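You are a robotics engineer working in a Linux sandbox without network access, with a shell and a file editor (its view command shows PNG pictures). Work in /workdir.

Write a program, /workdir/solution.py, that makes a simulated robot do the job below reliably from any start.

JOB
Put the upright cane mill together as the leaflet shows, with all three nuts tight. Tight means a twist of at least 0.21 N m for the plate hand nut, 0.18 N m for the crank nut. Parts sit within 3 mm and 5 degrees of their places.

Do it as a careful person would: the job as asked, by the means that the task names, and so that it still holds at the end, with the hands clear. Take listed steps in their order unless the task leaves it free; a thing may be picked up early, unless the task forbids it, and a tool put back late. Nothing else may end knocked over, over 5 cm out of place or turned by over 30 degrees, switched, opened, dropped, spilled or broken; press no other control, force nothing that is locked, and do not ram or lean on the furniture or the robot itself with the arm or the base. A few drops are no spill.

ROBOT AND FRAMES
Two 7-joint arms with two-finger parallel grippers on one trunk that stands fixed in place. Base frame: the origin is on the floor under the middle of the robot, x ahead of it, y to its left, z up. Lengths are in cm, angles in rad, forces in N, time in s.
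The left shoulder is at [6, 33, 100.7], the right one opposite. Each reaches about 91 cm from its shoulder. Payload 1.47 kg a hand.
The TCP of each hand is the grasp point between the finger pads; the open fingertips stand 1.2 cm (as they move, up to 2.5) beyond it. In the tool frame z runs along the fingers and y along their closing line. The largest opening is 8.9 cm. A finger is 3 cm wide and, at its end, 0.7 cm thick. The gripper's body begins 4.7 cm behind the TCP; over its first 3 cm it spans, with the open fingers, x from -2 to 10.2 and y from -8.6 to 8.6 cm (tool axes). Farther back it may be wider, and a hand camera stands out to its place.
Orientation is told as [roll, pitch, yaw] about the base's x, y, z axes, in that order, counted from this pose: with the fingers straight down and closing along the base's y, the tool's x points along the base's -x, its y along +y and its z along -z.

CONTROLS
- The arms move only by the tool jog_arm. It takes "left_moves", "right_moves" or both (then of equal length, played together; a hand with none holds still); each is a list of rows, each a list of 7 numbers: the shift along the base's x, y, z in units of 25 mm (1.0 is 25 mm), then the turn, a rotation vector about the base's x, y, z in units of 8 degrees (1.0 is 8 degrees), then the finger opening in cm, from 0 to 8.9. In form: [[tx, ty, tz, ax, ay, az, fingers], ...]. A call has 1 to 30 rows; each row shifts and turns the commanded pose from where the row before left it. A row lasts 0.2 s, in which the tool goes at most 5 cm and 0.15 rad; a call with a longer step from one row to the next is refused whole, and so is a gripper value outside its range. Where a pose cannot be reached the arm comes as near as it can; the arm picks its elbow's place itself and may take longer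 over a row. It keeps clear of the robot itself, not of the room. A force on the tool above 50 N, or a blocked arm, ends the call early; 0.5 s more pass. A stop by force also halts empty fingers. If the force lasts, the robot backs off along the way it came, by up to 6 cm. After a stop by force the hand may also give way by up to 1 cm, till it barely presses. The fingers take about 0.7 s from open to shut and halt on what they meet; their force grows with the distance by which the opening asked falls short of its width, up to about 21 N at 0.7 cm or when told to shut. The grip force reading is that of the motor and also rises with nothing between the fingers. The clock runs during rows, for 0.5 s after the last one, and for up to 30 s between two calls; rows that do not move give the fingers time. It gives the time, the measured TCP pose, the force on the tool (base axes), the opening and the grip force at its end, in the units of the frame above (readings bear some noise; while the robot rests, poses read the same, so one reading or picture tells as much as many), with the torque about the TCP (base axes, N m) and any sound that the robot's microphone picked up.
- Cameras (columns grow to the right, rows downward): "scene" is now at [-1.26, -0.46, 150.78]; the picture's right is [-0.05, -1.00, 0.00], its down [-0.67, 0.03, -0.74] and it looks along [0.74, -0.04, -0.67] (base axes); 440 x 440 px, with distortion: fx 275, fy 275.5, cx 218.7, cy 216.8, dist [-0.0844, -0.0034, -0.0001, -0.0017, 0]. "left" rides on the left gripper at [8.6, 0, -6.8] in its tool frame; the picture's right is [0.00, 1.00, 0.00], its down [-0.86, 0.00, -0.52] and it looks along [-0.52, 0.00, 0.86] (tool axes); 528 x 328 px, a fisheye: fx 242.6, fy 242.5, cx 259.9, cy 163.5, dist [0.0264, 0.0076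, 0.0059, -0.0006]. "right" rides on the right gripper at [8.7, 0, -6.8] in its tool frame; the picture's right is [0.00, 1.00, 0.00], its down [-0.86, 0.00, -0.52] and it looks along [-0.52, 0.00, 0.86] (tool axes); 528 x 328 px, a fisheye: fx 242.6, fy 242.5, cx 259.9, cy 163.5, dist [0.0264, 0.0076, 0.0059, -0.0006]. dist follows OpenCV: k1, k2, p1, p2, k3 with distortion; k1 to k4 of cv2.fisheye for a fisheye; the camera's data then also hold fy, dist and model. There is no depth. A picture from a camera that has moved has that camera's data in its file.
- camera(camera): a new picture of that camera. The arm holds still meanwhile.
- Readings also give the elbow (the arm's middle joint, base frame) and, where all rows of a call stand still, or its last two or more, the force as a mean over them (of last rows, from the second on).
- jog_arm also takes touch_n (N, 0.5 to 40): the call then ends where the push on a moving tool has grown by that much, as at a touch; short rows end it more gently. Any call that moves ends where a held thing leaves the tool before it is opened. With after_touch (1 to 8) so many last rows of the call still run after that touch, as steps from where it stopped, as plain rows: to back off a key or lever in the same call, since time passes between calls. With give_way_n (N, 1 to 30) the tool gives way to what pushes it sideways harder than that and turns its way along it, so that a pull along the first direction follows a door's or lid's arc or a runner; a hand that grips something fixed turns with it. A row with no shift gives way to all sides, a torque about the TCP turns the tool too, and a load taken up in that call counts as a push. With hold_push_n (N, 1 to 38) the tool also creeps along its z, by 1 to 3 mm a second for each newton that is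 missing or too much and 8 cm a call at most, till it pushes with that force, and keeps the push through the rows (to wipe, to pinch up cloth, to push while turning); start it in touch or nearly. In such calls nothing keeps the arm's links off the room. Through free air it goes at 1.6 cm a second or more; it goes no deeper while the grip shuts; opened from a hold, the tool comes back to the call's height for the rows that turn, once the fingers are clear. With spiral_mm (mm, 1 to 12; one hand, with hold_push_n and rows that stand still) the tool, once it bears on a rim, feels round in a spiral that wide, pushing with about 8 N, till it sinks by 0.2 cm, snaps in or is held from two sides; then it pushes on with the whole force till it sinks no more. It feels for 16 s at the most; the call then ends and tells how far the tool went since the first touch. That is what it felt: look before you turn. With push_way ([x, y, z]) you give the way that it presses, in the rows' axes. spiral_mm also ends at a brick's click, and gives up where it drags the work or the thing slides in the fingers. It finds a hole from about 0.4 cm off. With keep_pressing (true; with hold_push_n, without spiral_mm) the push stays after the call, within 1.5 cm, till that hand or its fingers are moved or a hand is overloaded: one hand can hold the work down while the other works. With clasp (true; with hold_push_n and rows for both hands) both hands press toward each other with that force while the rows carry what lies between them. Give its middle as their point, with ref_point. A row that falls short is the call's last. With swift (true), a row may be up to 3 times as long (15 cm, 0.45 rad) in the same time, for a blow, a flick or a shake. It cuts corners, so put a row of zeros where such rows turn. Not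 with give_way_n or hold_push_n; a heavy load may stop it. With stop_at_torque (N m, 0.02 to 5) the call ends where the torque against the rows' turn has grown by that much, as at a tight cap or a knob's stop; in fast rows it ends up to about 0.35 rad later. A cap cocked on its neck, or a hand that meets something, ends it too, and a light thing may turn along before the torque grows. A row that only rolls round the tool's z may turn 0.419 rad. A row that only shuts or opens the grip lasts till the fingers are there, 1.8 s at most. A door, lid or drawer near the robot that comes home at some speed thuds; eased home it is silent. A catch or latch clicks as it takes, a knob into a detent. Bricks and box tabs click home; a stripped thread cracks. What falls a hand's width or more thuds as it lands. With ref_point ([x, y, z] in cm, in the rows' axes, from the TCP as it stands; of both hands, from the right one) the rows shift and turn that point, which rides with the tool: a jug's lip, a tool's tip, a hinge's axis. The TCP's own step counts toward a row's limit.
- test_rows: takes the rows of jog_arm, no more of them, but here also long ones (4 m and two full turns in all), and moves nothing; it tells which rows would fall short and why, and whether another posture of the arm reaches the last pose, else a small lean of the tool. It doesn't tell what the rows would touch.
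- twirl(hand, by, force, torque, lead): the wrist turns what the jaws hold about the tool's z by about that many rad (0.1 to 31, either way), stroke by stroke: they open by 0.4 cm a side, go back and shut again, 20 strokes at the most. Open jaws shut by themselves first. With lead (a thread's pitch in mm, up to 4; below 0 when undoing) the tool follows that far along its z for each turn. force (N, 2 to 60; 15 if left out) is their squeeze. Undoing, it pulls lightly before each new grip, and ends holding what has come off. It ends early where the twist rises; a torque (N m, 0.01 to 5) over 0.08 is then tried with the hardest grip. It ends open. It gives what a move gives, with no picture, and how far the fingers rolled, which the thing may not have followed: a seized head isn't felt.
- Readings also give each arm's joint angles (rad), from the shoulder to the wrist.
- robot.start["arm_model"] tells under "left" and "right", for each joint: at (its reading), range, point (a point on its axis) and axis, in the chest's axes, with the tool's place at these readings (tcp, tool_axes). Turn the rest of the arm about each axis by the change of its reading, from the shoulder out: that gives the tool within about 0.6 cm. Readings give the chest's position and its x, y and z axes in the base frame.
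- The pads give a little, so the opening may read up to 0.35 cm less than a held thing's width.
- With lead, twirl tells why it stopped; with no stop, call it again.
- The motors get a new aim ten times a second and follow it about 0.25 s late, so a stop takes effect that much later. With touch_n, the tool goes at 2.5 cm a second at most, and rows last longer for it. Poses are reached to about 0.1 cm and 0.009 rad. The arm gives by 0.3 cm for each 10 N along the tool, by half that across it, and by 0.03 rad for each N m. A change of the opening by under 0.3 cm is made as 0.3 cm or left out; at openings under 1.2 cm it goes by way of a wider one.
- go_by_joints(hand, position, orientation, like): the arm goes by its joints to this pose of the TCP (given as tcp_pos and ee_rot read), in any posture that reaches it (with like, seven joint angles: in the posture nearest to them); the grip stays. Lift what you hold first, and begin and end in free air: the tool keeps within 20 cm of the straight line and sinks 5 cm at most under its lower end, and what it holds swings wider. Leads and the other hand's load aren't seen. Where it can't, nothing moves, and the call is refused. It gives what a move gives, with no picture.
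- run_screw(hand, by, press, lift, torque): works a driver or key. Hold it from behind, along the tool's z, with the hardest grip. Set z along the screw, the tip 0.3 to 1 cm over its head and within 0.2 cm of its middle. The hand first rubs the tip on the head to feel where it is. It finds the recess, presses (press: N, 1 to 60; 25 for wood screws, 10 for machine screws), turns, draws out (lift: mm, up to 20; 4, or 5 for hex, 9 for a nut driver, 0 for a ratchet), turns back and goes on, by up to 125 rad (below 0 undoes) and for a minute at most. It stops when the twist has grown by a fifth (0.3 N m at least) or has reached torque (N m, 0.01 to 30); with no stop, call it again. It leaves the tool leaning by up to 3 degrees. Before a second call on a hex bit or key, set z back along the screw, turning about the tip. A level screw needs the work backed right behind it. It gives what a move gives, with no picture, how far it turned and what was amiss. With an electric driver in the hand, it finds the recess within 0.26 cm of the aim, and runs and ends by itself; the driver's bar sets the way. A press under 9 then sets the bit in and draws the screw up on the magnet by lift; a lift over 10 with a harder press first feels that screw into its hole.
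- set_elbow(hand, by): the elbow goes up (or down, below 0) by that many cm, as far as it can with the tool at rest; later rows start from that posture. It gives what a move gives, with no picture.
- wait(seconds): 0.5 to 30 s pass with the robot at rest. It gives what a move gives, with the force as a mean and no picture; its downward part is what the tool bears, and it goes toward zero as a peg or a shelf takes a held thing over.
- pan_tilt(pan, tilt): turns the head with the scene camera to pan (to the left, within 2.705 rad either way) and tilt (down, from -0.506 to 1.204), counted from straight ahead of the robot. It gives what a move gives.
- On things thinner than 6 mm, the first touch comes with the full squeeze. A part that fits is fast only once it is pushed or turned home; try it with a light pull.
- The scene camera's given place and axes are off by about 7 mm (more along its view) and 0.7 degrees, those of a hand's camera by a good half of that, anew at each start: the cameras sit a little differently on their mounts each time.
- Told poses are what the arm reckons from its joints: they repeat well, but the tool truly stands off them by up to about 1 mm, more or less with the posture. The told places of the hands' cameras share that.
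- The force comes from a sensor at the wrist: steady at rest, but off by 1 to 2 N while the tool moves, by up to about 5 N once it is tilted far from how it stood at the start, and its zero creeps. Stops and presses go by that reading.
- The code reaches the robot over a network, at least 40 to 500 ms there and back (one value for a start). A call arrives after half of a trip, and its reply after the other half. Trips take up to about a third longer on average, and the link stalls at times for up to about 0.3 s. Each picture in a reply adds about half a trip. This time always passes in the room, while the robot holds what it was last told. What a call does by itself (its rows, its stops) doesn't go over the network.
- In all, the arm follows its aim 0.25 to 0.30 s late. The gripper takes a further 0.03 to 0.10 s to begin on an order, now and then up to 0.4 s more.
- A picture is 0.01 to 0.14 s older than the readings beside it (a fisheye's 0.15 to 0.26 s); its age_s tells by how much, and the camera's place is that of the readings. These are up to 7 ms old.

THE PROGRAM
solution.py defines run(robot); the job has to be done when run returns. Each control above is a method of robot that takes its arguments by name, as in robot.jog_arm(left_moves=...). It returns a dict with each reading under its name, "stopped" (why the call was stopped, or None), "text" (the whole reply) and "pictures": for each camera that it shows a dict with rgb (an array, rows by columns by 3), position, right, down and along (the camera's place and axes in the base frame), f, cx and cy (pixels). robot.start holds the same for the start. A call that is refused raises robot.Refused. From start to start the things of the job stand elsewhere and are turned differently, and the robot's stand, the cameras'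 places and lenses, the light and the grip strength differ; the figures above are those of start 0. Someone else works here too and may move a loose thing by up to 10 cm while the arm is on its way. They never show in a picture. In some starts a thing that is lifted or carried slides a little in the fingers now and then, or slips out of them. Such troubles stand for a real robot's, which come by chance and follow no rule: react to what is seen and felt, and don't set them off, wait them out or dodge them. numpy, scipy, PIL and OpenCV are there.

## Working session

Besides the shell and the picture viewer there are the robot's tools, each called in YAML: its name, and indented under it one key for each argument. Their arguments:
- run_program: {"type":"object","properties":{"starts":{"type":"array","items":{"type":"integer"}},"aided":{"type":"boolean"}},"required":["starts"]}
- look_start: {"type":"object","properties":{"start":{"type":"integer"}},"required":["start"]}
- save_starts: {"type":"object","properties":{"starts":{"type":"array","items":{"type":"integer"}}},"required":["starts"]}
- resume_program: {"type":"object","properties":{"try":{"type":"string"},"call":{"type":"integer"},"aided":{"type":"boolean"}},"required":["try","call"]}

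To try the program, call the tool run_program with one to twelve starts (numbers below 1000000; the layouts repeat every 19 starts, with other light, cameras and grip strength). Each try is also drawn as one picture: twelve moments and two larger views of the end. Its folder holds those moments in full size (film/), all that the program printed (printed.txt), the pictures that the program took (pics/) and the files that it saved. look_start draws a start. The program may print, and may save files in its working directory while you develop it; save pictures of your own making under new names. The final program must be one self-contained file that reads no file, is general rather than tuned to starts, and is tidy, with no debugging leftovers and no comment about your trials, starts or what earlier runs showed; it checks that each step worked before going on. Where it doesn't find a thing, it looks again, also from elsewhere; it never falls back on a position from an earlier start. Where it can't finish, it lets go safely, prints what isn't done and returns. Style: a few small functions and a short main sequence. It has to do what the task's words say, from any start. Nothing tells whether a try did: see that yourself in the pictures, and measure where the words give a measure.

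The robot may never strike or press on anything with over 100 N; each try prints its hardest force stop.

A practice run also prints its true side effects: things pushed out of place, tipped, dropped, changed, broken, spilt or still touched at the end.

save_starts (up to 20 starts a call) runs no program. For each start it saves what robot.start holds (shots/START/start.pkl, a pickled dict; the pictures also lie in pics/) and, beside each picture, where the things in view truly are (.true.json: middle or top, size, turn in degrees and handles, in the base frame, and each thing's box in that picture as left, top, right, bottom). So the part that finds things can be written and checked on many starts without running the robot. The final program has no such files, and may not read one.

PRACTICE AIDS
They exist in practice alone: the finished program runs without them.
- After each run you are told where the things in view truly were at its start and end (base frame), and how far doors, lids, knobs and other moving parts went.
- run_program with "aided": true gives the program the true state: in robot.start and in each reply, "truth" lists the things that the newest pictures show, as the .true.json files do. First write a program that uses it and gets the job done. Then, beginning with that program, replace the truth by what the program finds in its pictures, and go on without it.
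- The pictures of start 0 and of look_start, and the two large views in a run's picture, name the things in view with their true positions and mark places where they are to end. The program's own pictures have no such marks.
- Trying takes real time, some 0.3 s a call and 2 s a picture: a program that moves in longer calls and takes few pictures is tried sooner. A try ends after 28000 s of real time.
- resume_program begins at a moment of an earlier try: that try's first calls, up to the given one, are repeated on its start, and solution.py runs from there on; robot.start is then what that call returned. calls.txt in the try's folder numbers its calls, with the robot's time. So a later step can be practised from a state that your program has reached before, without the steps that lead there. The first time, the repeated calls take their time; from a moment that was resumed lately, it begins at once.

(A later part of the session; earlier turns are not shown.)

```bash
cd /workdir && wc -l src/*.py && cat src/1_head.py src/2_vision.py
```

```text
   85 src/1_head.py
  261 src/2_vision.py
  203 src/3_hand.py
  309 src/4_handling.py
  248 src/5_steps.py
 1106 total
"""Assemble the upright cane mill in the leaflet's order.

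Lengths are in cm and angles in degrees. A place is [x, y, z, yaw] in the base frame.
"""
import itertools
from collections import namedtuple
from functools import cache, cached_property, partial

import cv2
import numpy as np
from scipy.ndimage import maximum_filter, median_filter
from scipy.optimize import least_squares
from scipy.spatial.transform import Rotation

# The mill, counted from the mouth of the driving roller's socket; x points away from the spout.
SOCKETS = np.array([[0, 0, 0], [-3.214, -3.83, 0], [-3.214, 3.83, 0]])
STUDS = np.array([[-0.6, 7.82, 0], [-0.6, -7.82, 0]])
GUIDE_SOCKET, SPOUT = np.array([-3.9, 0, 0]), np.array([-8, 0, 0])
BASE_HEIGHT, PLATE_TOP, JOURNAL_TOP, STUD_TOP, CRANK_TOP, SHAFT_TOP = 3.4, 9.0, 10.1, 10.6, 12.6, 13.8
LEDGES = -BASE_HEIGHT, -1.1, 0.0, 7.5, PLATE_TOP  # what a part can fall on: table, rack, base, gears, plate
RIB, KNOB, TOOTH = np.array([-3.5, 0, 0]), np.array([7.6, 0, 4.2]), 360 / 14

# A part is located by its upper face, height above its foot. It is held at hold above its foot, across its width.
Part = namedtuple("Part", "name number material height hold width tilt bore")
BUSH = Part("bush", 6, "brass", 2.2, 1.6, 2.64, 10, 0.5)
SLEEVE = Part("spacer sleeve", 2, "black", 8.0, 6.2, 2.2, 20, 0.445)
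HAND_NUT = Part("plate hand nut", 2, "black", 1.9, 1.0, 3.0, 20, 0.41)
CRANK_NUT = Part("crank nut", 1, "brass", 1.7, 0.9, 2.66, 20, 0.31)
GUIDE = Part("cane guide", 1, "steel", 7.8, 5.4, 1.35, 14, None)
ROLLER = Part("roller", 3, "wood", 8.5, 9.3, 1.0, 20, None)
PLATE = Part("top plate", 1, "red", 1.0, 1.75, 1.0, 20, None)
CRANK = Part("crank", 1, "steel", 1.2, 0.7, 2.4, 20, None)
RINGS = BUSH, SLEEVE, HAND_NUT, CRANK_NUT
TIGHT = {HAND_NUT: 0.21, CRANK_NUT: 0.18}

# A fallen part: the slope of its axis, and its sections (from, to, radius, material) counted from where it is held.
Lying = namedtuple("Lying", "slope sections")
LYING = {BUSH: Lying(18, [(-0.7, 0.7, 1.28, "brass"), (-1.7, -0.7, 0.85, "brass")]),
         SLEEVE: Lying(0, [(-4, 4, 1.1, "black")]),
         HAND_NUT: Lying(20, [(-0.6, 0.6, 1.42, "black"), (-1.3, -0.6, 0.7, "black")]),
         CRANK_NUT: Lying(20, [(-0.6, 0.6, 1.3, "brass"), (-1.2, -0.6, 0.62, "brass")]),
         GUIDE: Lying(0, [(-3.4, 2.8, 0.72, "steel"), (-5, -3.4, 0.45, "steel")]),
         ROLLER: Lying(4, [(-3.1, 2.9, 2.2, "wood"), (2.9, 3.7, 2.4, "steel"), (3.7, 6.2, 0.4, "steel"),
                           (-4.9, -3.1, 0.4, "steel")])}

UP = np.array([0.0, 0.0, 1.0])
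FINGERTIP = np.array([0.0, 0.0, 2.45])
WIDE, ABOVE, ASLANT = 8.9, 20.0, 14.5
STROKE, KNOB_HELD_AT, LAID_AT = (95, -35), 85, -160


class Trouble(Exception):
    """A step did not work."""


def turn(degrees, axis="z"):
    return Rotation.from_euler(axis, degrees, degrees=True).as_matrix()


def attitude(heading, tilt):
    """Tool axes with the camera on the side of the heading and the fingers leaning that way."""
    return turn(heading + 180) @ turn(tilt, "y") @ np.diag([-1.0, 1.0, -1.0])


def on(place, offset):
    """Points given in a thing's own axes, in the base frame."""
    return place[:3] + np.asarray(offset, float) @ turn(place[3]).T


def bearing(vector):
    return np.degrees(np.arctan2(vector[1], vector[0]))


def wrap(angle, period=360):
    return (angle + period / 2) % period - period / 2


def sin(degrees):
    return np.sin(np.radians(degrees))


def apart(a, b):
    return np.linalg.norm(np.asarray(a)[..., :2] - np.asarray(b)[..., :2], axis=-1)


# ---------------------------------------------------------------- seeing

class View:
    """A hand camera's picture; mount is the camera's shift and turn from its told pose."""

    def __init__(self, picture, mount):
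        self.picture, self.rgb = picture, picture["rgb"].astype(np.float32)
        self.mounted(mount)

    def mounted(self, mount):
        told = Rotation.from_matrix(np.column_stack([self.picture[k] for k in ("right", "down", "along")]))
        self.eye = self.picture["position"] + told.apply(mount[:3])
        self.axes = (told * Rotation.from_rotvec(mount[3:])).as_matrix()
        return self

    def pixel(self, points):
        p = self.picture
        q = (np.asarray(points, float) - self.eye) @ self.axes
        off = np.hypot(q[..., 0], q[..., 1]) + 1e-12
        angle = np.arctan2(off, q[..., 2])
        bent = angle * np.polyval([*p["dist"][::-1], 1], angle ** 2)
        return q[..., :2] * (bent / off)[..., None] * [p["f"], p["fy"]] + [p["cx"], p["cy"]]

    def sample(self, image, points):
        uv = self.pixel(points).astype(np.float32)
        values = cv2.remap(image, uv if uv.ndim == 3 else uv.reshape(1, -1, 2), None, cv2.INTER_CUBIC)
        return values.reshape(uv.shape[:-1] + image.shape[2:])

    def colour(self, points):
        return self.sample(self.rgb, points).clip(0, 255)

    def shows(self, material, points):
        return self.sample(self.materials[material], points).clip(0, 1)

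    @cached_property
    def materials(self):
        """Masks of what the parts are made of, within the green table top."""
        rgb = cv2.GaussianBlur(self.rgb, (0, 0), 0.6)
        red, green, blue = np.moveaxis(rgb, -1, 0)
        table = (green > 1.25 * red + 2) & (blue > 1.1 * red)
        light = green / np.median(np.append(green[table], 100))
        grey = ~table & (rgb.min(-1) > 0.7 * rgb.max(-1) - 4)
        warm = (blue < 0.65 * green) & (red > 0.55 * green)
        top = cv2.morphologyEx(np.uint8(table & (light > 0.7)), cv2.MORPH_OPEN, np.ones((5, 5)))
        if top.any():
            cv2.fillConvexPoly(top, cv2.convexHull(cv2.findNonZero(top)), 1)
        masks = {"brass": warm | (red > 245) & (blue < 235), "wood": warm & (red > 1.4 * green), "red": is_red(rgb),
                 "black": grey & (light < 0.85), "steel": grey & (light > 0.72)}
        return {name: np.float32(mask * top) for name, mask in masks.items()}

    def at_height(self, point, z):
        """Where the line of sight through a point meets a level."""
        ray = point[:3] - self.eye
        return self.eye + ray * (z - self.eye[2]) / ray[2]


def circle(radius, centres=((0, 0, 0),), hole=True, count=48):
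    """An outline: edge points and, for each, the way to its brighter side."""
    angles = np.arange(count) * 2 * np.pi / count
    out = np.column_stack([np.cos(angles), np.sin(angles), 0 * angles])
    return np.hstack([[c + radius * out, out if hole else -out] for c in centres])


def polygon(corners, hole=False):
    """The outline of a polygon whose corners run anticlockwise."""
    corners = np.array([[*c, 0] for c in corners], float)
    edges = []
    for a, b in zip(corners, np.roll(corners, -1, 0)):
        length = np.linalg.norm(b - a)
        inward = np.cross(UP, b - a) / length
        edges += [(a + s * (b - a), -inward if hole else inward) for s in np.linspace(0.2, 0.8, 4 + int(3 * length))]
    return np.array(edges).transpose(1, 0, 2)


CASTING = circle(0.95, SOCKETS)
GEAR = circle(2.17, hole=False, count=84)
GUIDE_TOP = polygon([(-0.67, -0.65), (0.42, -0.65), (0.78, 0), (0.42, 0.65), (-0.67, 0.65)])
CRANK_ARM = polygon([(0, -1.22), (6, -0.95), (6, 0.95), (0, 1.22)])
CRANK_ARM = CRANK_ARM[:, abs(CRANK_ARM[1, :, 1]) > 0.5]
CRANK_HOLE = polygon([(-0.43, -0.43), (0.43, -0.43), (0.43, 0.43), (-0.43, 0.43)], hole=True)
OUTLINES = {PLATE: CASTING, ROLLER: GEAR, GUIDE: GUIDE_TOP, CRANK: np.hstack([CRANK_ARM, CRANK_HOLE, CRANK_HOLE])}

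Fit = namedtuple("Fit", "place swell quality")


def edge_offsets(view, points, normals, reach, any_edge=False):
    """How far along each normal the edge lies, and whether there is a clear one."""
    steps = np.arange(-reach, reach + 0.01, 0.02)
    light = (view.colour(points[:, None] + normals[:, None] * steps[:, None]) / 255) ** 2
    slope = cv2.GaussianBlur(np.diff(light, axis=1), (9, 1), 2)
    slope = np.linalg.norm(slope if any_edge else slope.clip(0), axis=2)
    peak = slope.max(1)
    weight = np.clip(slope - 0.6 * peak[:, None], 0, None)
    offsets = weight @ (steps[:-1] + 0.01) / (weight.sum(1) + 1e-12)
    clear = (peak > 0.12 * np.percentile(peak, 75)) & (peak > 0.012 * light.max((1, 2)) + 1e-4)
    return offsets, clear & (abs(offsets) < 0.85 * reach)


def fit(view, outline, place, reach=0.35):
    """Slide and turn a level outline onto the edges in the picture."""
    place, swell = np.array([*place, 0.0][:4], float), 0.0
    for span in (reach, min(reach, 0.28), min(reach, 0.22)):
        arms, normals = outline @ turn(place[3]).T
        offsets, clear = edge_offsets(view, place[:3] + arms + swell * normals, normals, span)
        model = np.column_stack([normals[:, :2], np.cross(arms, normals)[:, 2], np.ones(len(arms))])
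        weight = clear * 1.0
        for scale in (0.3, 0.15, 0.08, 0.05, 0.04, 0.04):
            step = np.linalg.lstsq(model * weight[:, None], offsets * weight, rcond=1e-3)[0]
            miss = offsets - model @ step
            weight = clear / (1 + (miss / scale) ** 2)
        place += [step[0], step[1], 0, np.degrees(step[2])]
        swell += step[3]
    return Fit(place, swell, np.mean(clear & (abs(miss) < 0.06)))


def level_grid(centre, half):
    steps = np.arange(-round(10 * half), round(10 * half) + 1) / 10
    return np.stack(np.meshgrid(steps, steps, [0.0], indexing="ij"), -1)[:, :, 0] + centre[:3]


def peaks(grid, score, least):
    """The points of a grid where a score peaks; best first."""
    found = (score == maximum_filter(score, 15)) & (score > least)
    return grid[found][np.argsort(-score[found])][:60]


def spots(view, centre, half, core, rim):
    """Points on a level that are darker than all round at the distance rim."""
    grid = level_grid(centre, half)
    image = np.log(view.colour(grid)[..., 0] + 15)
    smooth = cv2.GaussianBlur(image, (0, 0), 1.2)
    around = [np.roll(smooth, np.rint(10 * p[:2]).astype(int), (0, 1)) for p in circle(rim, count=12)[0]]
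    return peaks(grid, np.sort(around, axis=0)[1] - cv2.GaussianBlur(image, (0, 0), 4 * core), 0.18)


def is_red(rgb):
    return (rgb[..., 0] > 1.25 * rgb[..., 1]) & (rgb[..., 0] - rgb[..., 1] > 2 * (rgb[..., 1] - rgb[..., 2]))


def colour_round(view, centre, radius):
    return np.median(view.colour(centre[:3] + circle(radius)[0]), axis=0)


def rim_seen(view, radius, centre, slack, hole=False):
    """The share of a rim, on the side where no flank shows, that lies where it should."""
    points, normals = circle(radius, [centre[:3]], not hole)
    far = np.argsort(normals @ (view.eye - centre[:3]))[:24]
    offsets, clear = edge_offsets(view, points[far], normals[far], 0.45, any_edge=True)
    return np.mean(clear & (abs(offsets) < slack))


def ring_at(view, ring, point):
    """The fit of a ring's bore near a point, if bore and rim are both as wide as they should be."""
    bore = fit(view, circle(ring.bore), point)
    if bore.quality > 0.6 and abs(bore.swell) < 0.12 and rim_seen(view, ring.width / 2, bore.place, 0.17) > 0.6:
        return bore
    return None


def ring_near(view, ring, point):
    bores = (ring_at(view, ring, spot) for spot in spots(view, point, 2.5, 0.4, 0.85) if apart(spot, point) < 1.2)
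    return next(filter(None, bores), None)


def find_rings(view, centre, half):
    """Bushes, sleeves and nuts that stand on the table round a point of it, as (part, place)."""
    found = []
    for level, flank, rings in (2, 0.1, (BUSH, CRANK_NUT, HAND_NUT)), (8, 0.25, (SLEEVE,)):
        for point in spots(view, centre + level * UP, half, 0.4, 0.85):
            red, green, blue = face = colour_round(view, point, 0.85)
            alike = np.linalg.norm(view.colour(point + circle(2.1)[0]) - face, axis=1) < 12 + 0.17 * red
            if alike.mean() > flank or not 0.6 * red < green < 1.25 * red:
                continue
            brass = red > 175 or blue < 0.6 * red
            bores = {ring: ring_at(view, ring, view.at_height(point, centre[2] + ring.height))
                     for ring in rings if brass == (ring in (BUSH, CRANK_NUT))}
            found += [(abs(bore.swell), ring, bore.place) for ring, bore in bores.items() if bore]
    kept = []
    for _, ring, place in sorted(found, key=lambda guess: guess[0]):
        if all(apart(view.at_height(place, other[2]), other) > 1 for _, other in kept):
            kept.append((ring, place))
    return kept


def find_casting(view, z, base):
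    """The base or the top plate, by its three sockets; their spacing tells its height."""
    found = spots(view, np.array([*view.eye[:2], z]), 32, 0.9, 1.45)
    found = [fit(view, circle(0.95), p, 0.5) for p in found if is_red(colour_round(view, p, 1.45))]
    found = [complex(*f.place[:2]) for f in found if f.quality > 0.6 and abs(f.swell) < 0.25]
    pattern = SOCKETS[:, 0] + 1j * SOCKETS[:, 1]
    for trio in itertools.permutations(found, 3):
        scale, origin = np.polyfit(pattern, trio, 1)
        if not 0.75 < abs(scale) < 1.3 or abs(scale * pattern + origin - trio).max() > 0.2:
            continue
        rear = view.eye + (np.array([origin.real, origin.imag, z]) - view.eye) / abs(scale)
        place = np.array([*rear, np.degrees(np.angle(scale))])
        corners = view.colour(on(place, [[-5, 8, 0], [-5, -8, 0], [-6.3, 3, 0], [-6.3, -3, 0]]))
        if (is_red(corners).sum() >= 3) == base:
            return place
    return None


def crank_at(view, point, outline, least):
    """The place of the crank whose hole is near a point, if it is there."""
    arms = {yaw: view.colour(on([*point[:3], yaw], CRANK_ARM[0] * 0.7)) for yaw in range(-180, 180, 4)}
    yaw = max(arms, key=lambda yaw: arms[yaw].min(1).mean())
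    crank = fit(view, outline, [*point[:3], yaw])
    steel = arms[yaw].min(1) > 0.7 * arms[yaw].max(1) + 10
    return crank.place if crank.quality > least and abs(crank.swell) < 0.2 and steel.mean() > 0.6 else None


def find_crank(view, centre, half):
    """The crank on the table round a point of it, as a list of one (part, place) or none."""
    holes = spots(view, centre + CRANK.height * UP, half, 0.4, 0.85)
    found = (crank_at(view, hole, OUTLINES[CRANK], 0.7) for hole in holes)
    return [(CRANK, place) for place in found if place is not None][:1]


def find_steel(view, part, centre, half):
    """Rollers, by their gears, or the guide, by its top, on the level of a point."""
    core, yaws, least = (2.2, [0], 0.4) if part is ROLLER else (0.7, range(-180, 180, 30), 0.86)
    grid = level_grid(centre, half)
    rgb = view.colour(grid)
    steel = (2 * rgb.min(2) - rgb.max(2)).clip(0)
    radii = apart(level_grid(UP, 3), UP)
    inside, outside = radii < core, abs(radii - core - 0.4) < 0.4
    score = cv2.filter2D(steel, -1, inside / inside.sum() - outside / outside.sum())
    found = [max((fit(view, OUTLINES[part], [*p, yaw]) for yaw in yaws), key=lambda f: f.quality)
             for p in peaks(grid, score, 35)[:16]]
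    return [f.place for f in found if f.quality > least and abs(f.swell) < 0.12]


def tooth_yaw(view, gear):
    """The direction of one of a gear's teeth."""
    points, out = circle(2.42, [gear[:3]], count=168)
    rgb = view.colour(points)
    teeth = np.linalg.norm(rgb - median_filter(rgb, (13, 1), mode="wrap"), axis=1)
    return np.degrees(np.angle(teeth @ (out[:, 0] + 1j * out[:, 1]) ** 14)) / 14


@cache
def silhouette(part, yaw):
    """Weights for the sections of a lying part, and for a margin round them."""
    along, across, _ = np.moveaxis(level_grid(0 * UP, min(7, part.height + 1)) @ turn(yaw), -1, 0)
    blocks = np.float32([(low < along) & (along <= high) & (abs(across) < radius + 0.1)
                         for low, high, radius, _ in LYING[part].sections])
    margin = cv2.dilate(blocks.sum(0), cv2.getStructuringElement(cv2.MORPH_ELLIPSE, (11, 11))) - blocks.sum(0)
    return blocks / blocks.sum(), margin / margin.sum()


def find_fallen(views, part, centre, half):
    """Where a part may lie on its side round a point of the ground, as (score, place); yaw is toward its top."""
    sections, scores = LYING[part].sections, []
    grid = level_grid(centre + sections[0][2] * UP, half)
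    masks = [np.mean([view.shows(section[3], grid) for view in views], axis=0) for section in sections]
    for yaw in range(0, 360, 6):
        blocks, margin = silhouette(part, yaw)
        scores.append(sum(cv2.filter2D(mask, -1, block) for mask, block in zip(masks, blocks))
                      - cv2.filter2D(masks[0], -1, margin))
    scored = np.dstack([grid, 6 * np.argmax(scores, axis=0), np.max(scores, axis=0)])
    return [(found[4], found[:4]) for found in peaks(scored, scored[..., 4], 0.6 if len(views) == 1 else 0.3)]
```

```bash
cd /workdir && cat src/3_hand.py
```

```text
# ---------------------------------------------------------------- moving

class Hand:
    """One arm, steered by a point that rides with the tool: the fingertips or a held part's foot."""

    def __init__(self, robot, name, fitted):
        self.robot, self.name, self.reply, self.fitted = robot, name, robot.start, fitted
        self.side = 1 if name == "left" else -1
        self.mount, self.base, self.mishaps = np.zeros(6), None, 0
        self.rider, self.opening, self.taken_from = FINGERTIP, WIDE, None
        self.aim, self.heading, self.tilt = self.pose(), 180.0, 0.0

    def read(self, key):
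        return np.array(self.reply[f"{self.name}_{key}"], float)

    def pose(self):
        return self.read("tcp_pos"), Rotation.from_euler("xyz", self.read("ee_rot")).as_matrix() @ attitude(180, 0)

    def point(self, pose=None):
        tcp, axes = pose or self.pose()
        return tcp + axes @ self.rider

    def steer_by(self, point):
        tcp, axes = self.pose()
        self.rider = (point[:3] - tcp) @ axes

    def mill(self, offset, z=0.0):
        """A point given in the mill's axes, as this arm reckons it."""
        return on(self.base, offset) + z * UP

    def table(self, point):
        return np.array([*point[:2], self.base[2] - BASE_HEIGHT])

    def follow(self, share):
        """Rows count from the commanded pose, which is not told: draw its estimate toward the measured one."""
        (aim, aim_axes), (tcp, axes) = self.aim, self.pose()
        twist = Rotation.from_matrix(axes @ aim_axes.T).as_rotvec()
        self.aim = aim + share * (tcp - aim), Rotation.from_rotvec(share * twist).as_matrix() @ aim_axes
        if np.linalg.norm(twist) > 0.06:
            self.heading, self.tilt = wrap(bearing(axes[:, 1]) + 90), np.degrees(np.arcsin(axes[2, 0]))

    def jog(self, rows, **options):
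        """Play rows; tells why they were cut short, if so."""
        for first in range(0, len(rows), 30):
            chunk = [[*map(float, row), float(self.opening)] for row in rows[first:first + 30]]
            self.reply = self.robot.jog_arm(**{f"{self.name}_moves": chunk}, **options)
            if self.reply["stopped"]:
                break
        if self.reply["stopped"] or "hold_push_n" in options:
            self.follow(1)
        return self.reply["stopped"]

    def move(self, point, heading=None, tilt=None, step=3.0, swing=8.0, **options):
        """Take the steered point straight to a place while the tool turns about it."""
        start = np.array([*self.point(self.aim), self.heading, self.tilt])
        goal = np.array([*point[:3], self.heading if heading is None else heading, self.tilt if tilt is None else tilt])
        count = int(max(np.linalg.norm((goal - start)[:3]) / step, np.linalg.norm((goal - start)[3:]) / swing)) + 1
        rows = []
        for stage in np.linspace(start, goal, count + 1):
            axes = attitude(*stage[3:])
            tcp = stage[:3] - axes @ self.rider
            twist = Rotation.from_matrix(axes @ self.aim[1].T).as_rotvec(degrees=True)
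            pieces = int(np.linalg.norm(twist) / 8.3) + 1
            rows += [np.append((tcp - self.aim[0]) / 2.5, twist / 8) / pieces] * pieces
            self.aim, (self.heading, self.tilt) = (tcp, axes), stage[3:]
        return self.jog([*rows, np.zeros(6)], **options)

    def go(self, point, heading=None, tilt=None, **options):
        """A move through free air."""
        for _ in range(3):
            if self.move(point, heading, tilt, **options):
                raise Trouble(self.reply["stopped"])
            if np.linalg.norm(self.point() - point[:3]) < 0.3:
                return self.follow(0.1)
            self.follow(1)
        raise Trouble(f"the {self.name} hand falls short of its aim")

    def rise(self, z, **options):
        point = self.point(self.aim)
        if point[2] < z - 0.2:
            self.go([*point[:2], z], **options)

    def lower(self, point):
        """Go gently to a point, or as far as a touch."""
        return self.move(point, step=0.15, touch_n=3)

    def swing(self, point, heading, tilt):
        """Go by the joints. The told poses hold only while the arm keeps to one kind of posture."""
        axes = attitude(heading, tilt)
        self.aim, self.heading, self.tilt = (point[:3] - axes @ self.rider, axes), heading, tilt
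        try:
            self.reply = self.robot.go_by_joints(
                hand=self.name, position=self.aim[0].tolist(),
                orientation=Rotation.from_matrix(axes @ attitude(180, 0)).as_euler("xyz").tolist(),
                like=[0.2, 0.4, 0, 1.7, 0, 0.8, float(0.3 + self.side * np.radians(heading))])
        finally:
            arrived = np.linalg.norm(self.point() - point[:3]) < 1
            self.follow(0.3 if arrived else 1)
        if self.reply["stopped"] or not arrived:
            raise Trouble(self.reply["stopped"] or f"the {self.name} hand falls short of its aim")

    def get_clear(self):
        """Rise to a level above the mill, or as near to it as the arm reaches."""
        point = self.point(self.aim)
        if point[2] < self.base[2] + ABOVE - 0.5 and self.move([*point[:2], self.base[2] + ABOVE]):
            raise Trouble(self.reply["stopped"])

    def travel(self, point, heading, tilt, wary=False):
        """Go to a point by way of the level above the mill; wary, it comes down feeling for a touch."""
        self.get_clear()
        self.swing([*point[:2], self.base[2] + ABOVE], heading, tilt)
        self.go(point, **({"step": 1, "touch_n": 6} if wary else {}))

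    def park(self):
        self.travel(self.mill([-18, 30 * self.side, ABOVE]), 0, 31)

    def grip(self, opening):
        self.opening = opening
        self.jog(np.zeros((3, 6)))
        return float(self.read("width"))

    def release(self, gap=0.9):
        self.grip(min(WIDE, float(self.read("width")) + gap))
        self.rider, self.taken_from = FINGERTIP, None

    def look(self):
        return View(self.robot.camera(camera=self.name)["pictures"][self.name], self.mount)

    def look_down(self, point):
        """A picture from high above a point."""
        self.get_clear()
        self.opening = WIDE
        self.travel([point[0] - 2.7, point[1], self.base[2] + ABOVE], 0, 31)
        return self.look()

    def reaches(self, tips, heading, tilt):
        along = attitude(heading, tilt)[:, 2]
        wrists = np.array([tips, [*tips[:2], self.base[2] + ABOVE]]) - 27.15 * along - [6, 33 * self.side, 100.7]
        return np.hypot(wrists @ along, np.linalg.norm(np.cross(wrists, along), axis=1) - 7.6).max() < 63.5


def find_base(hand):
    for x, y in (55, -5), (60, -15), (60, 5), (48, -10):
        hand.swing([x, y, 98], 0, 31)
        base = find_casting(hand.look(), 77, True)
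        if base is not None:
            return base
    raise Trouble("the mill's base is not to be seen")


def calibrate(hand, base):
    """Find how the camera sits on the hand, and where the base is, from views all round it and from a touch."""
    sights, hand.base = [], base
    hand.swing(hand.mill([-5, 0, ABOVE]), 0, 31)
    for x, y, heading, tilt in [(-5, 0, 0, 45), (-3, 10, 0, 20), (-3, -7, 0, 20), (-7, 0, 50, 20), (-9, 0, -10, 5),
                                (-3, 3, -70, 20), (-5, 4, -120, 10), (-7, 0, -160, -25)]:
        hand.go(on(base, [x, y * hand.side, STUD_TOP + 3]), heading * hand.side, tilt)
        view = hand.look()
        seen = find_casting(view, base[2], True)
        for socket in SOCKETS if seen is not None else []:
            hole = fit(view, circle(0.94), on(seen, socket))
            if hole.quality > 0.8:
                sights.append((view, socket, view.pixel(hole.place[:3])))

    def misses(guess, felt):
        seen = [view.mounted(guess[4:]).pixel(on(guess[:4], socket)) - pixel for view, socket, pixel in sights]
        return np.concatenate([*seen, guess[4:7] * 0.4, guess[7:] * 25, 10 * (guess[2] - np.array(felt))])

    solve = partial(least_squares, misses, [*base, *hand.mount], loss="soft_l1", f_scale=0.4, x_scale="jac")
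    best = solve(args=[[]])
    if len(sights) < 15 or np.std(best.fun) > 0.8:
        raise Trouble(f"the {hand.name} camera could not be calibrated on the base")
    hand.base, hand.opening = best.x[:4], 2.7
    hand.travel(hand.mill(1.7 * UP), 0, 20)
    if not hand.lower(hand.mill(-0.7 * UP)):
        raise Trouble("the base is not felt where it was seen")
    hand.base, hand.mount = np.split(solve(args=[[hand.point()[2] - 1.5 * sin(20)]]).x, [4])
    log("cal", best.x, np.std(best.fun), hand.point()[2] - 1.5 * sin(20), [*hand.base.round(4).tolist(), *hand.mount.round(5).tolist()])
    hand.park()


def posts(hand, things):
    """Points on the sides of the mill and of the loose things, which the gripper has to miss."""
    shapes = {ROLLER: [(0 * UP, 2.8), (6.3 * UP, 0.6)],
              CRANK: [(0 * UP, 1.2), ([3.5, 0, 0], 1.2), (KNOB, 1.2)],
              PLATE: [([-1.5, y, 0], 3) for y in (-6.5, 0, 6.5)] + [(RIB + 2 * UP, 1.4)]}
    rounds = [(hand.mill(stud, STUD_TOP), 0.5) for stud in STUDS] + [(hand.mill(SPOUT), 1.7)]
    rounds += [(hand.mill([x, y, 0]), 1.3) for x in (-5.4, -1.5, 2.2) for y in (-8.8, -4.4, 0, 4.4, 8.8)]
    for part, place in things + hand.fitted:
        rounds += [(on(place, top), radius) for top, radius in shapes.get(part, [(0 * UP, part.width / 2)])]
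    return np.vstack([circle(radius, [top - depth * UP for depth in np.arange(0, top[2] - hand.table(top)[2])],
                             count=12)[0] for top, radius in rounds])


def clearance(tips, heading, tilt, opening, points):
    """The least gap between the points and the fingers, their links, the gripper's body and the camera."""
    x, y, z = ((points - tips) @ attitude(heading, tilt)).T
    half = opening / 2
    blocks = [(-1.5, 1.5, half + 0.7, 0), (-1.5, 1.5, half + 1.35, 1), (-1, 1, half + 3.2, 4.8), (-1, 1, half + 5, 6.2),
              (-3, 3, 5.3, 7), (0, 11, 1.3, 9), (-5.9, 0, 1.7, 10.8)]
    return min(np.max([back - x, x - front, abs(y) - side, z + low], axis=0).min() for back, front, side, low in blocks)
```

```bash
cd /workdir && cat src/4_handling.py
```

```text
# ---------------------------------------------------------------- handling parts

def lookouts(hand):
    """Pictures of the table, beginning with this hand's side of the mill."""
    for x, y in (-15, 21), (-2, 28), (-17, 2), (-21, 33), (4, 14), (4, 41), (-9, 47), (1, 0), (-13, -11):
        yield hand.look_down(hand.mill([x, y * hand.side, 0]))


def over_mill(hand, point):
    x, y, _ = (point[:3] - hand.base[:3]) @ turn(hand.base[3])
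    return -6.5 < x < 3.3 and abs(y) < 9.8


class Stock:
    """The loose parts that have been seen standing, as (part, place), and from how far aside each was seen."""

    def __init__(self, hand):
        self.hand, self.things, self.sightings = hand, [], []

    def add(self, view):
        below = self.hand.table(view.eye)
        found = find_crank(view, below, 26) + find_rings(view, below, 26)
        found += [(part, place) for part, z in ((ROLLER, 8.8), (GUIDE, 8.5))
                  for place in find_steel(view, part, below + z * UP, 24)]
        plate = find_casting(view, below[2] + PLATE.height, False)
        if plate is not None and plate[2] < self.hand.base[2]:
            found.append((PLATE, np.append(view.at_height(plate, below[2] + PLATE.height), plate[3])))
        for part, place in found:
            self.sightings.append((part, place, apart(place, below)))
            if not over_mill(self.hand, place) and all(kind is not part or apart(place, other) > 1.5
                                                       for kind, other in self.things):
                self.things.append((part, place))

    def sure(self, aslant=0):
        """Those on whose place two pictures agree. A ring on its head looks upright unless it is seen aslant."""
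        asides = [[aside for kind, seen, aside in self.sightings if kind is part and apart(seen, place) < 0.5]
                  for part, place in self.things]
        return [thing for thing, aside in zip(self.things, asides) if len(aside) > 1 and max(aside) > aslant]


def survey(hand, wanted):
    """The places of the wanted parts, each with the points of what stands round it."""
    stock = Stock(hand)
    for count, view in enumerate(lookouts(hand)):
        stock.add(view)
        if count > hand.mishaps // 2 and any(part is wanted for part, _ in stock.sure()):
            break
    log("survey", count, "".join(sorted(CODE[k] for k, p in stock.sure())), "".join(sorted(CODE[k] for k, p in stock.things)))
    for things in stock.sure(), stock.things:
        found = [(place, posts(hand, [thing for thing in stock.things if apart(thing[1], place) > 1.5]))
                 for part, place in things if part is wanted]
        if found:
            return found
    raise Trouble(f"no {wanted.name} is to be seen")


def worth(hand, tips, heading, tilt, points):
    """How good a grasp is: in reach, with room round it, the wrist little turned. After mishaps any with room will do."""
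    if not hand.reaches(tips, heading, tilt):
        return -9
    room = clearance(tips, heading, tilt, hand.opening, points)
    return min(room, 0.7) + np.random.rand() / 5 if hand.mishaps > 1 else min(room, 1.5) - abs(heading) / 400


def grasp(hand, name, width, tips, foot, slack=0.4):
    """Close on a part with the fingertips at a point; from then on the hand is steered by the part's foot."""
    hand.move(tips, step=0.5, touch_n=6)
    if abs(hand.grip(0) - width) > slack:
        raise Trouble(f"the {name} is not between the fingers")
    hand.steer_by(foot)
    hand.rider[1] = (foot - tips) @ hand.pose()[1][:, 1]
    hand.taken_from = hand.point(), hand.heading, hand.tilt
    log("grasp", name, foot, hand.heading, hand.rider)


def take(hand, part, place, offset=(0, 0, 0)):
    """Take an upright part whose upper face is at a place."""
    grasp(hand, part.name, part.width, on(place, offset) + (part.hold - part.height) * UP, place[:3] - part.height * UP)


def take_ring(hand, ring):
    """Take the one of these rings that is easiest to get at; gives the points of what stands round."""
    found = survey(hand, ring)
    hand.opening, down = ring.width + 1.2, (ring.hold - ring.height) * UP
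    (place, points), heading = max(itertools.product(found, range(-90, 91, 10)),
                                   key=lambda way: worth(hand, way[0][0][:3] + down, way[1], ring.tilt, way[0][1]))
    hand.travel(place[:3] + 2 * UP, heading, ring.tilt, worth(hand, place[:3], heading, ring.tilt, points) < 0.5)
    seen = ring_near(hand.look(), ring, place)
    if not seen:
        raise Trouble(f"the {ring.name} is no longer where it was")
    hand.go(seen.place[:3] + UP)
    take(hand, ring, seen.place)
    return points


def look_closer(hand, part, place, heading, height):
    """A part's exact place, seen from straight above."""
    hand.travel(on([*place[:3], heading], [-4.9, 0, height]), heading, part.tilt)
    seen = fit(hand.look(), OUTLINES[part], place, 0.5)
    log("closer", part.name, seen.place, round(seen.swell, 2), round(seen.quality, 2))
    if seen.quality < 0.45 or abs(seen.swell) > 0.1:
        raise Trouble(f"the {part.name} is no longer where it was")
    return seen.place


def glide(hand, goal, heading, points):
    """Carry the held part over a point, no higher than the things on the way call for."""
    way = np.linspace([*hand.point()[:2], hand.heading], [*goal[:2], heading], 25)
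    hang, width = (FINGERTIP - hand.rider) @ attitude(0, hand.tilt).T, hand.read("width")
    for z in hand.table(goal)[2] + np.arange(3.5, 20):
        if all(clearance(on([x, y, z, yaw], hang), yaw, hand.tilt, width, points) > 0.8
               and (apart(points[points[:, 2] > z - 0.8], (x, y)) > 2.9).all() for x, y, yaw in way[1:]):
            break
    hand.rise(z, step=0.8)
    hand.go([*goal[:2], hand.point(hand.aim)[2]], heading)


def carry(hand, mouth, heading, points):
    """Bring the held part low along the front of the mill, and from there over a point."""
    front = hand.mill([-13, 0, 0])[0]
    glide(hand, [front, hand.point()[1]], hand.heading, points)
    glide(hand, [front, mouth[1]], heading, points)
    hand.rise(mouth[2] + 2)
    hand.go([*mouth[:2], hand.point(hand.aim)[2]])


def check_hold(hand, part, yaw):
    """Allow for how far the held part has slid down in the fingers; gives the yaw that it is seen to have."""
    face, view = hand.point() + part.height * UP, hand.look()
    seen = fit(view, circle(part.bore) if part.bore else OUTLINES[part], [*face, yaw], 0.5)
    sight, shift = [view.eye - face, seen.place[:3] - face] @ turn(hand.heading)
    log("held", part.name, face, shift[:2], round(seen.place[3] - yaw, 1), round(seen.swell, 2), round(seen.quality, 2)); truth(hand.robot, part.name, face)
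    if shift[0] > 0.18 and seen.quality > 0.35 and abs(seen.swell) < 0.1:
        hand.steer_by(hand.point() - min(1, shift[0] * sight[2] / sight[0]) * UP)
    return seen.place[3]


def feel_round(hand, push):
    hand.jog(np.zeros((3, 6)), hold_push_n=push, spiral_mm=3, push_way=[0, 0, -1])


def push_home(hand, part, seat, depth):
    """Lower the held part's foot from depth above its seat, feeling round for the way where it hangs."""
    hand.go(seat + (depth + 1.2) * UP, step=1)
    goal = seat - 0.2 * UP
    for _ in range(4):
        hand.lower(goal)
        log("touch", hand.point() - seat)
        if hand.read("width") < part.width - 0.45:
            raise Trouble(f"the {part.name} slipped out of the fingers")
        if hand.point()[2] < seat[2] + min(0.6, 0.6 * depth):
            return
        if apart(hand.point(), seat) > 0.5:
            break
        feel_round(hand, 8)
        goal[:2] = hand.point()[:2]
    raise Trouble(f"the {part.name} does not go home")


def sits(hand, part, seat):
    """The place of the part's upper face, if it is seen with its foot at a point of the mill."""
    face = np.append(seat + part.height * UP, hand.base[3])
    for offset in [-7, 0, 0], [5, 4 * hand.side, 0], [0, 0, 0]:
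        view = hand.look_down(seat + offset)
        if part in (*RINGS, PLATE):
            centres, rim, inner = (on(face, SOCKETS), 0.95, 1.45) if part is PLATE else ([face[:3]], part.width / 2, 0.85)
            good = (np.mean([rim_seen(view, rim, centre, 0.22, part is PLATE) for centre in centres]) > 0.45
                    and view.shows(part.material, circle(inner, centres)[0]).mean() > 0.6)
            log("sits", part.name, np.mean([rim_seen(view, rim, centre, 0.22, part is PLATE) for centre in centres]).round(2), face, view.shows(part.material, circle(inner, centres)[0]).mean().round(2))
        elif part is CRANK:
            seen = crank_at(view, face, CRANK_ARM, 0.55); log("sits", part.name, int(seen is not None), seen)
            good = seen is not None
            face[3] = seen[3] if good else 0
        else:
            seen = fit(view, OUTLINES[part], face); log("sits", part.name, round(seen.quality, 2), seen.place - face, round(seen.swell, 2))
            good = seen.quality > 0.5 and apart(seen.place, face) < 0.35 and abs(seen.swell) < 0.12
        truth(hand.robot, part.name, face)
        if good:
            return face
    return None


def put_back(hand):
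    """Return what the hand holds to where it was taken from, and get clear."""
    if hand.taken_from and hand.read("width") > 0.5:
        foot, heading, tilt = hand.taken_from
        hand.move(hand.point() + 3 * UP, step=0.5)
        hand.travel(foot + 3.5 * UP, heading, tilt)
        if hand.lower(foot - 0.3 * UP) and hand.point()[2] > foot[2] + 1:
            feel_round(hand, 8)
    hand.release()
    hand.get_clear()


# ---------------------------------------------------------------- picking up what has fallen

def strays(hand, view, hints, known):
    """Those (score, place) that are in reach, and not in line with a known thing."""
    points = [(point, 2.6 if kind is ROLLER else 1.6) for kind, place in known + hand.fitted if kind is not PLATE
              for point in on(place, np.linspace(0 * UP, KNOB if kind is CRANK else -kind.height * UP, 6))]
    return [(score, place) for score, place in hints if apart(place, hand.base) < 55 and hand.reaches(place[:3], 0, 31)
            and all(apart(view.at_height(place, point[2]), point) > radius for point, radius in points)]


def fallen_near(hand, part, point, known):
    """The places, one for each way it can be taken, of the part that lies or stands on its head near a point."""
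    views, stock = [hand.look_down(point[:3] + [-abs(y) / 4, y, 0]) for y in (15 * hand.side, -10 * hand.side, 0)], Stock(hand)
    for view in views:
        stock.add(view)
    grounds = [np.array([*point[:2], hand.base[2] + z]) for z in LEDGES]
    ground = max(grounds, key=lambda ground: max([score for score, place in find_fallen(views, part, ground, 10)
                                                  if apart(place, point) < 4], default=0) - ground[2] / 200)
    log("near", point, ground[2], [(round(float(s), 2), p.round(1).tolist()) for s, p in strays(hand, view, find_fallen([view], part, ground, 10), known + stock.sure())[:2]]); truth(hand.robot, part.name, point)
    for _, place in strays(hand, view, find_fallen([view], part, ground, 10), known + stock.sure()):
        if apart(place, point) < 4:
            return ring_ways(view, part, place) if part in RINGS else [place]
    return []


def ring_ways(view, ring, place):
    """A sleeve has no top. Where a short ring's bore shows, it stands on its head or leans toward that side."""
    if ring is SLEEVE:
        return [place, place + [0, 0, 0, 180]]
    bores = [spot for spot in spots(view, place, 2.5, 0.4, 0.7) if apart(spot, place) < 1]
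    if not bores:
        return [place]
    grid = level_grid(place, 2)
    middle = np.average(grid, (0, 1), 1e-9 + view.shows(ring.material, grid) * (apart(grid, place) < 1.9))
    log("bore", bores[0] - middle)
    yaws = range(0, 360, 20) if apart(bores[0], middle) < 0.22 else [bearing(bores[0] - middle)]
    return [np.append(middle, yaw) for yaw in yaws]


def seek_fallen(hand, part, stock):
    """Unless all parts of this kind are accounted for, search all round for the fallen one."""
    views, tried = [], []
    for view in lookouts(hand):
        views.append(view)
        stock.add(view)
        if sum(kind is part for kind, _ in stock.sure(ASLANT) + hand.fitted) >= part.number and hand.mishaps < 4:
            log("all there", len(views))
            return []
    deck = hand.base[2] + PLATE_TOP * any(kind is PLATE for kind, _ in hand.fitted)
    hints = [(score, place) for view in views for z in (hand.table(view.eye)[2], deck) for score, place
             in strays(hand, view, find_fallen([view], part, np.append(view.eye[:2], z), 20), stock.sure(ASLANT))]
    log("hints", [(round(float(s), 2), p.round().tolist()) for s, p in sorted(hints, key=lambda h: -h[0])[:4]])
    for _, hint in sorted(hints, key=lambda hint: -hint[0]):
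        if len(tried) < 4 and all(apart(hint, other) > 3 for other in tried):
            tried.append(hint)
            places = fallen_near(hand, part, hint, stock.sure(ASLANT))
            if places:
                return places
    return []


def shift_fallen(hand, part, places, spot, points):
    """Take a fallen part from above, across its axis or, if it is short, along it, and lay it down at a place."""
    low, high, radius, _ = LYING[part].sections[0]
    hand.opening, skews = 2 * radius + 1.3, {0: 0, -20: 0.8, 20: 0.8, 90: 0.6 if part.height < 3 else 9}
    ways = [(on(place, [along, 0, max(0.6 - radius, -0.9)]), wrap(place[3] + skew + back), tilt,
             cost + abs(along) / 10 + abs(tilt) / 100, place) for place, along, (skew, cost), back, tilt
            in itertools.product(places, (0, low / 2, high / 2), skews.items(), (0, 180), (20, 0, -20))]
    tips, heading, tilt, _, place = max((way for way in ways if abs(way[1] + 20 * hand.side) < 115),
                                        key=lambda way: worth(hand, *way[:3], points) - way[3])
    log("shift", tips, heading, tilt, worth(hand, tips, heading, tilt, points))
    hand.travel(tips + (radius + 2.5) * UP, heading, tilt, wary=True)
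    grasp(hand, part.name, 2 * radius, tips, place[:3] - radius * UP, slack=1.1)
    askew = 180 if len(places) > 1 else 90 * round((place[3] - heading) / 90)
    glide(hand, spot, wrap(spot[3] - askew + 45 * hand.side) - 45 * hand.side, points)
    hand.lower(spot[:3] - 1.5 * UP)
    hand.release(1.6)


def stand_up(hand, part, place, home, points):
    """Take a fallen part with the fingers aslant and swing it upright, onto the table or into its hole in the rack."""
    slope, sections = LYING[part]
    radius, foot = sections[0][2], min(section[0] for section in sections)
    tips = on(place, [-0.7, 0, max(1.1 - radius, -0.7)])
    hand.opening = 2 * radius + 1.6
    hand.travel(tips + 4.5 * UP, wrap(place[3]), -40)
    grasp(hand, part.name, 2 * radius, tips, on(place, [foot, 0, foot * sin(slope)]))
    hand.rise(hand.table(place)[2] + 5, step=0.8)
    hand.go(hand.table(place) + 5 * UP, hand.base[3], 50 - slope, swing=5)
    if part in RINGS or not home:
        hand.lower(hand.table(place) - 0.5 * UP)
    else:
        carry(hand, home[0] + 2 * UP, hand.heading, points)
        push_home(hand, part, home[0], 2)
    hand.release(2.4)


def recover(hand, part, home):
    """If such a part has fallen over, lay it before the mill, its top toward the robot, and stand it up."""
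    stock = Stock(hand)
    places = seek_fallen(hand, part, stock)
    if not places:
        return
    points = posts(hand, [thing for thing in stock.things if apart(thing[1], places[0]) > 1.5])
    free = [hand.table(hand.mill([-15, y, 0])) for y in (0, 4, -4, 8, -8, 12 * hand.side, 16 * hand.side)]
    spot = np.append(max(free, key=lambda spot: min(5.5, apart(points, spot).min())), LAID_AT * hand.side)
    for _ in range(8):
        ready = [place for place in places if apart(place, spot) < 2 and abs(wrap(place[3] - spot[3])) < 17]
        if ready:
            stand_up(hand, part, ready[0], home, points)
        else:
            shift_fallen(hand, part, places, spot, points)
        places = fallen_near(hand, part, spot, [])
        if not places:
            return
```

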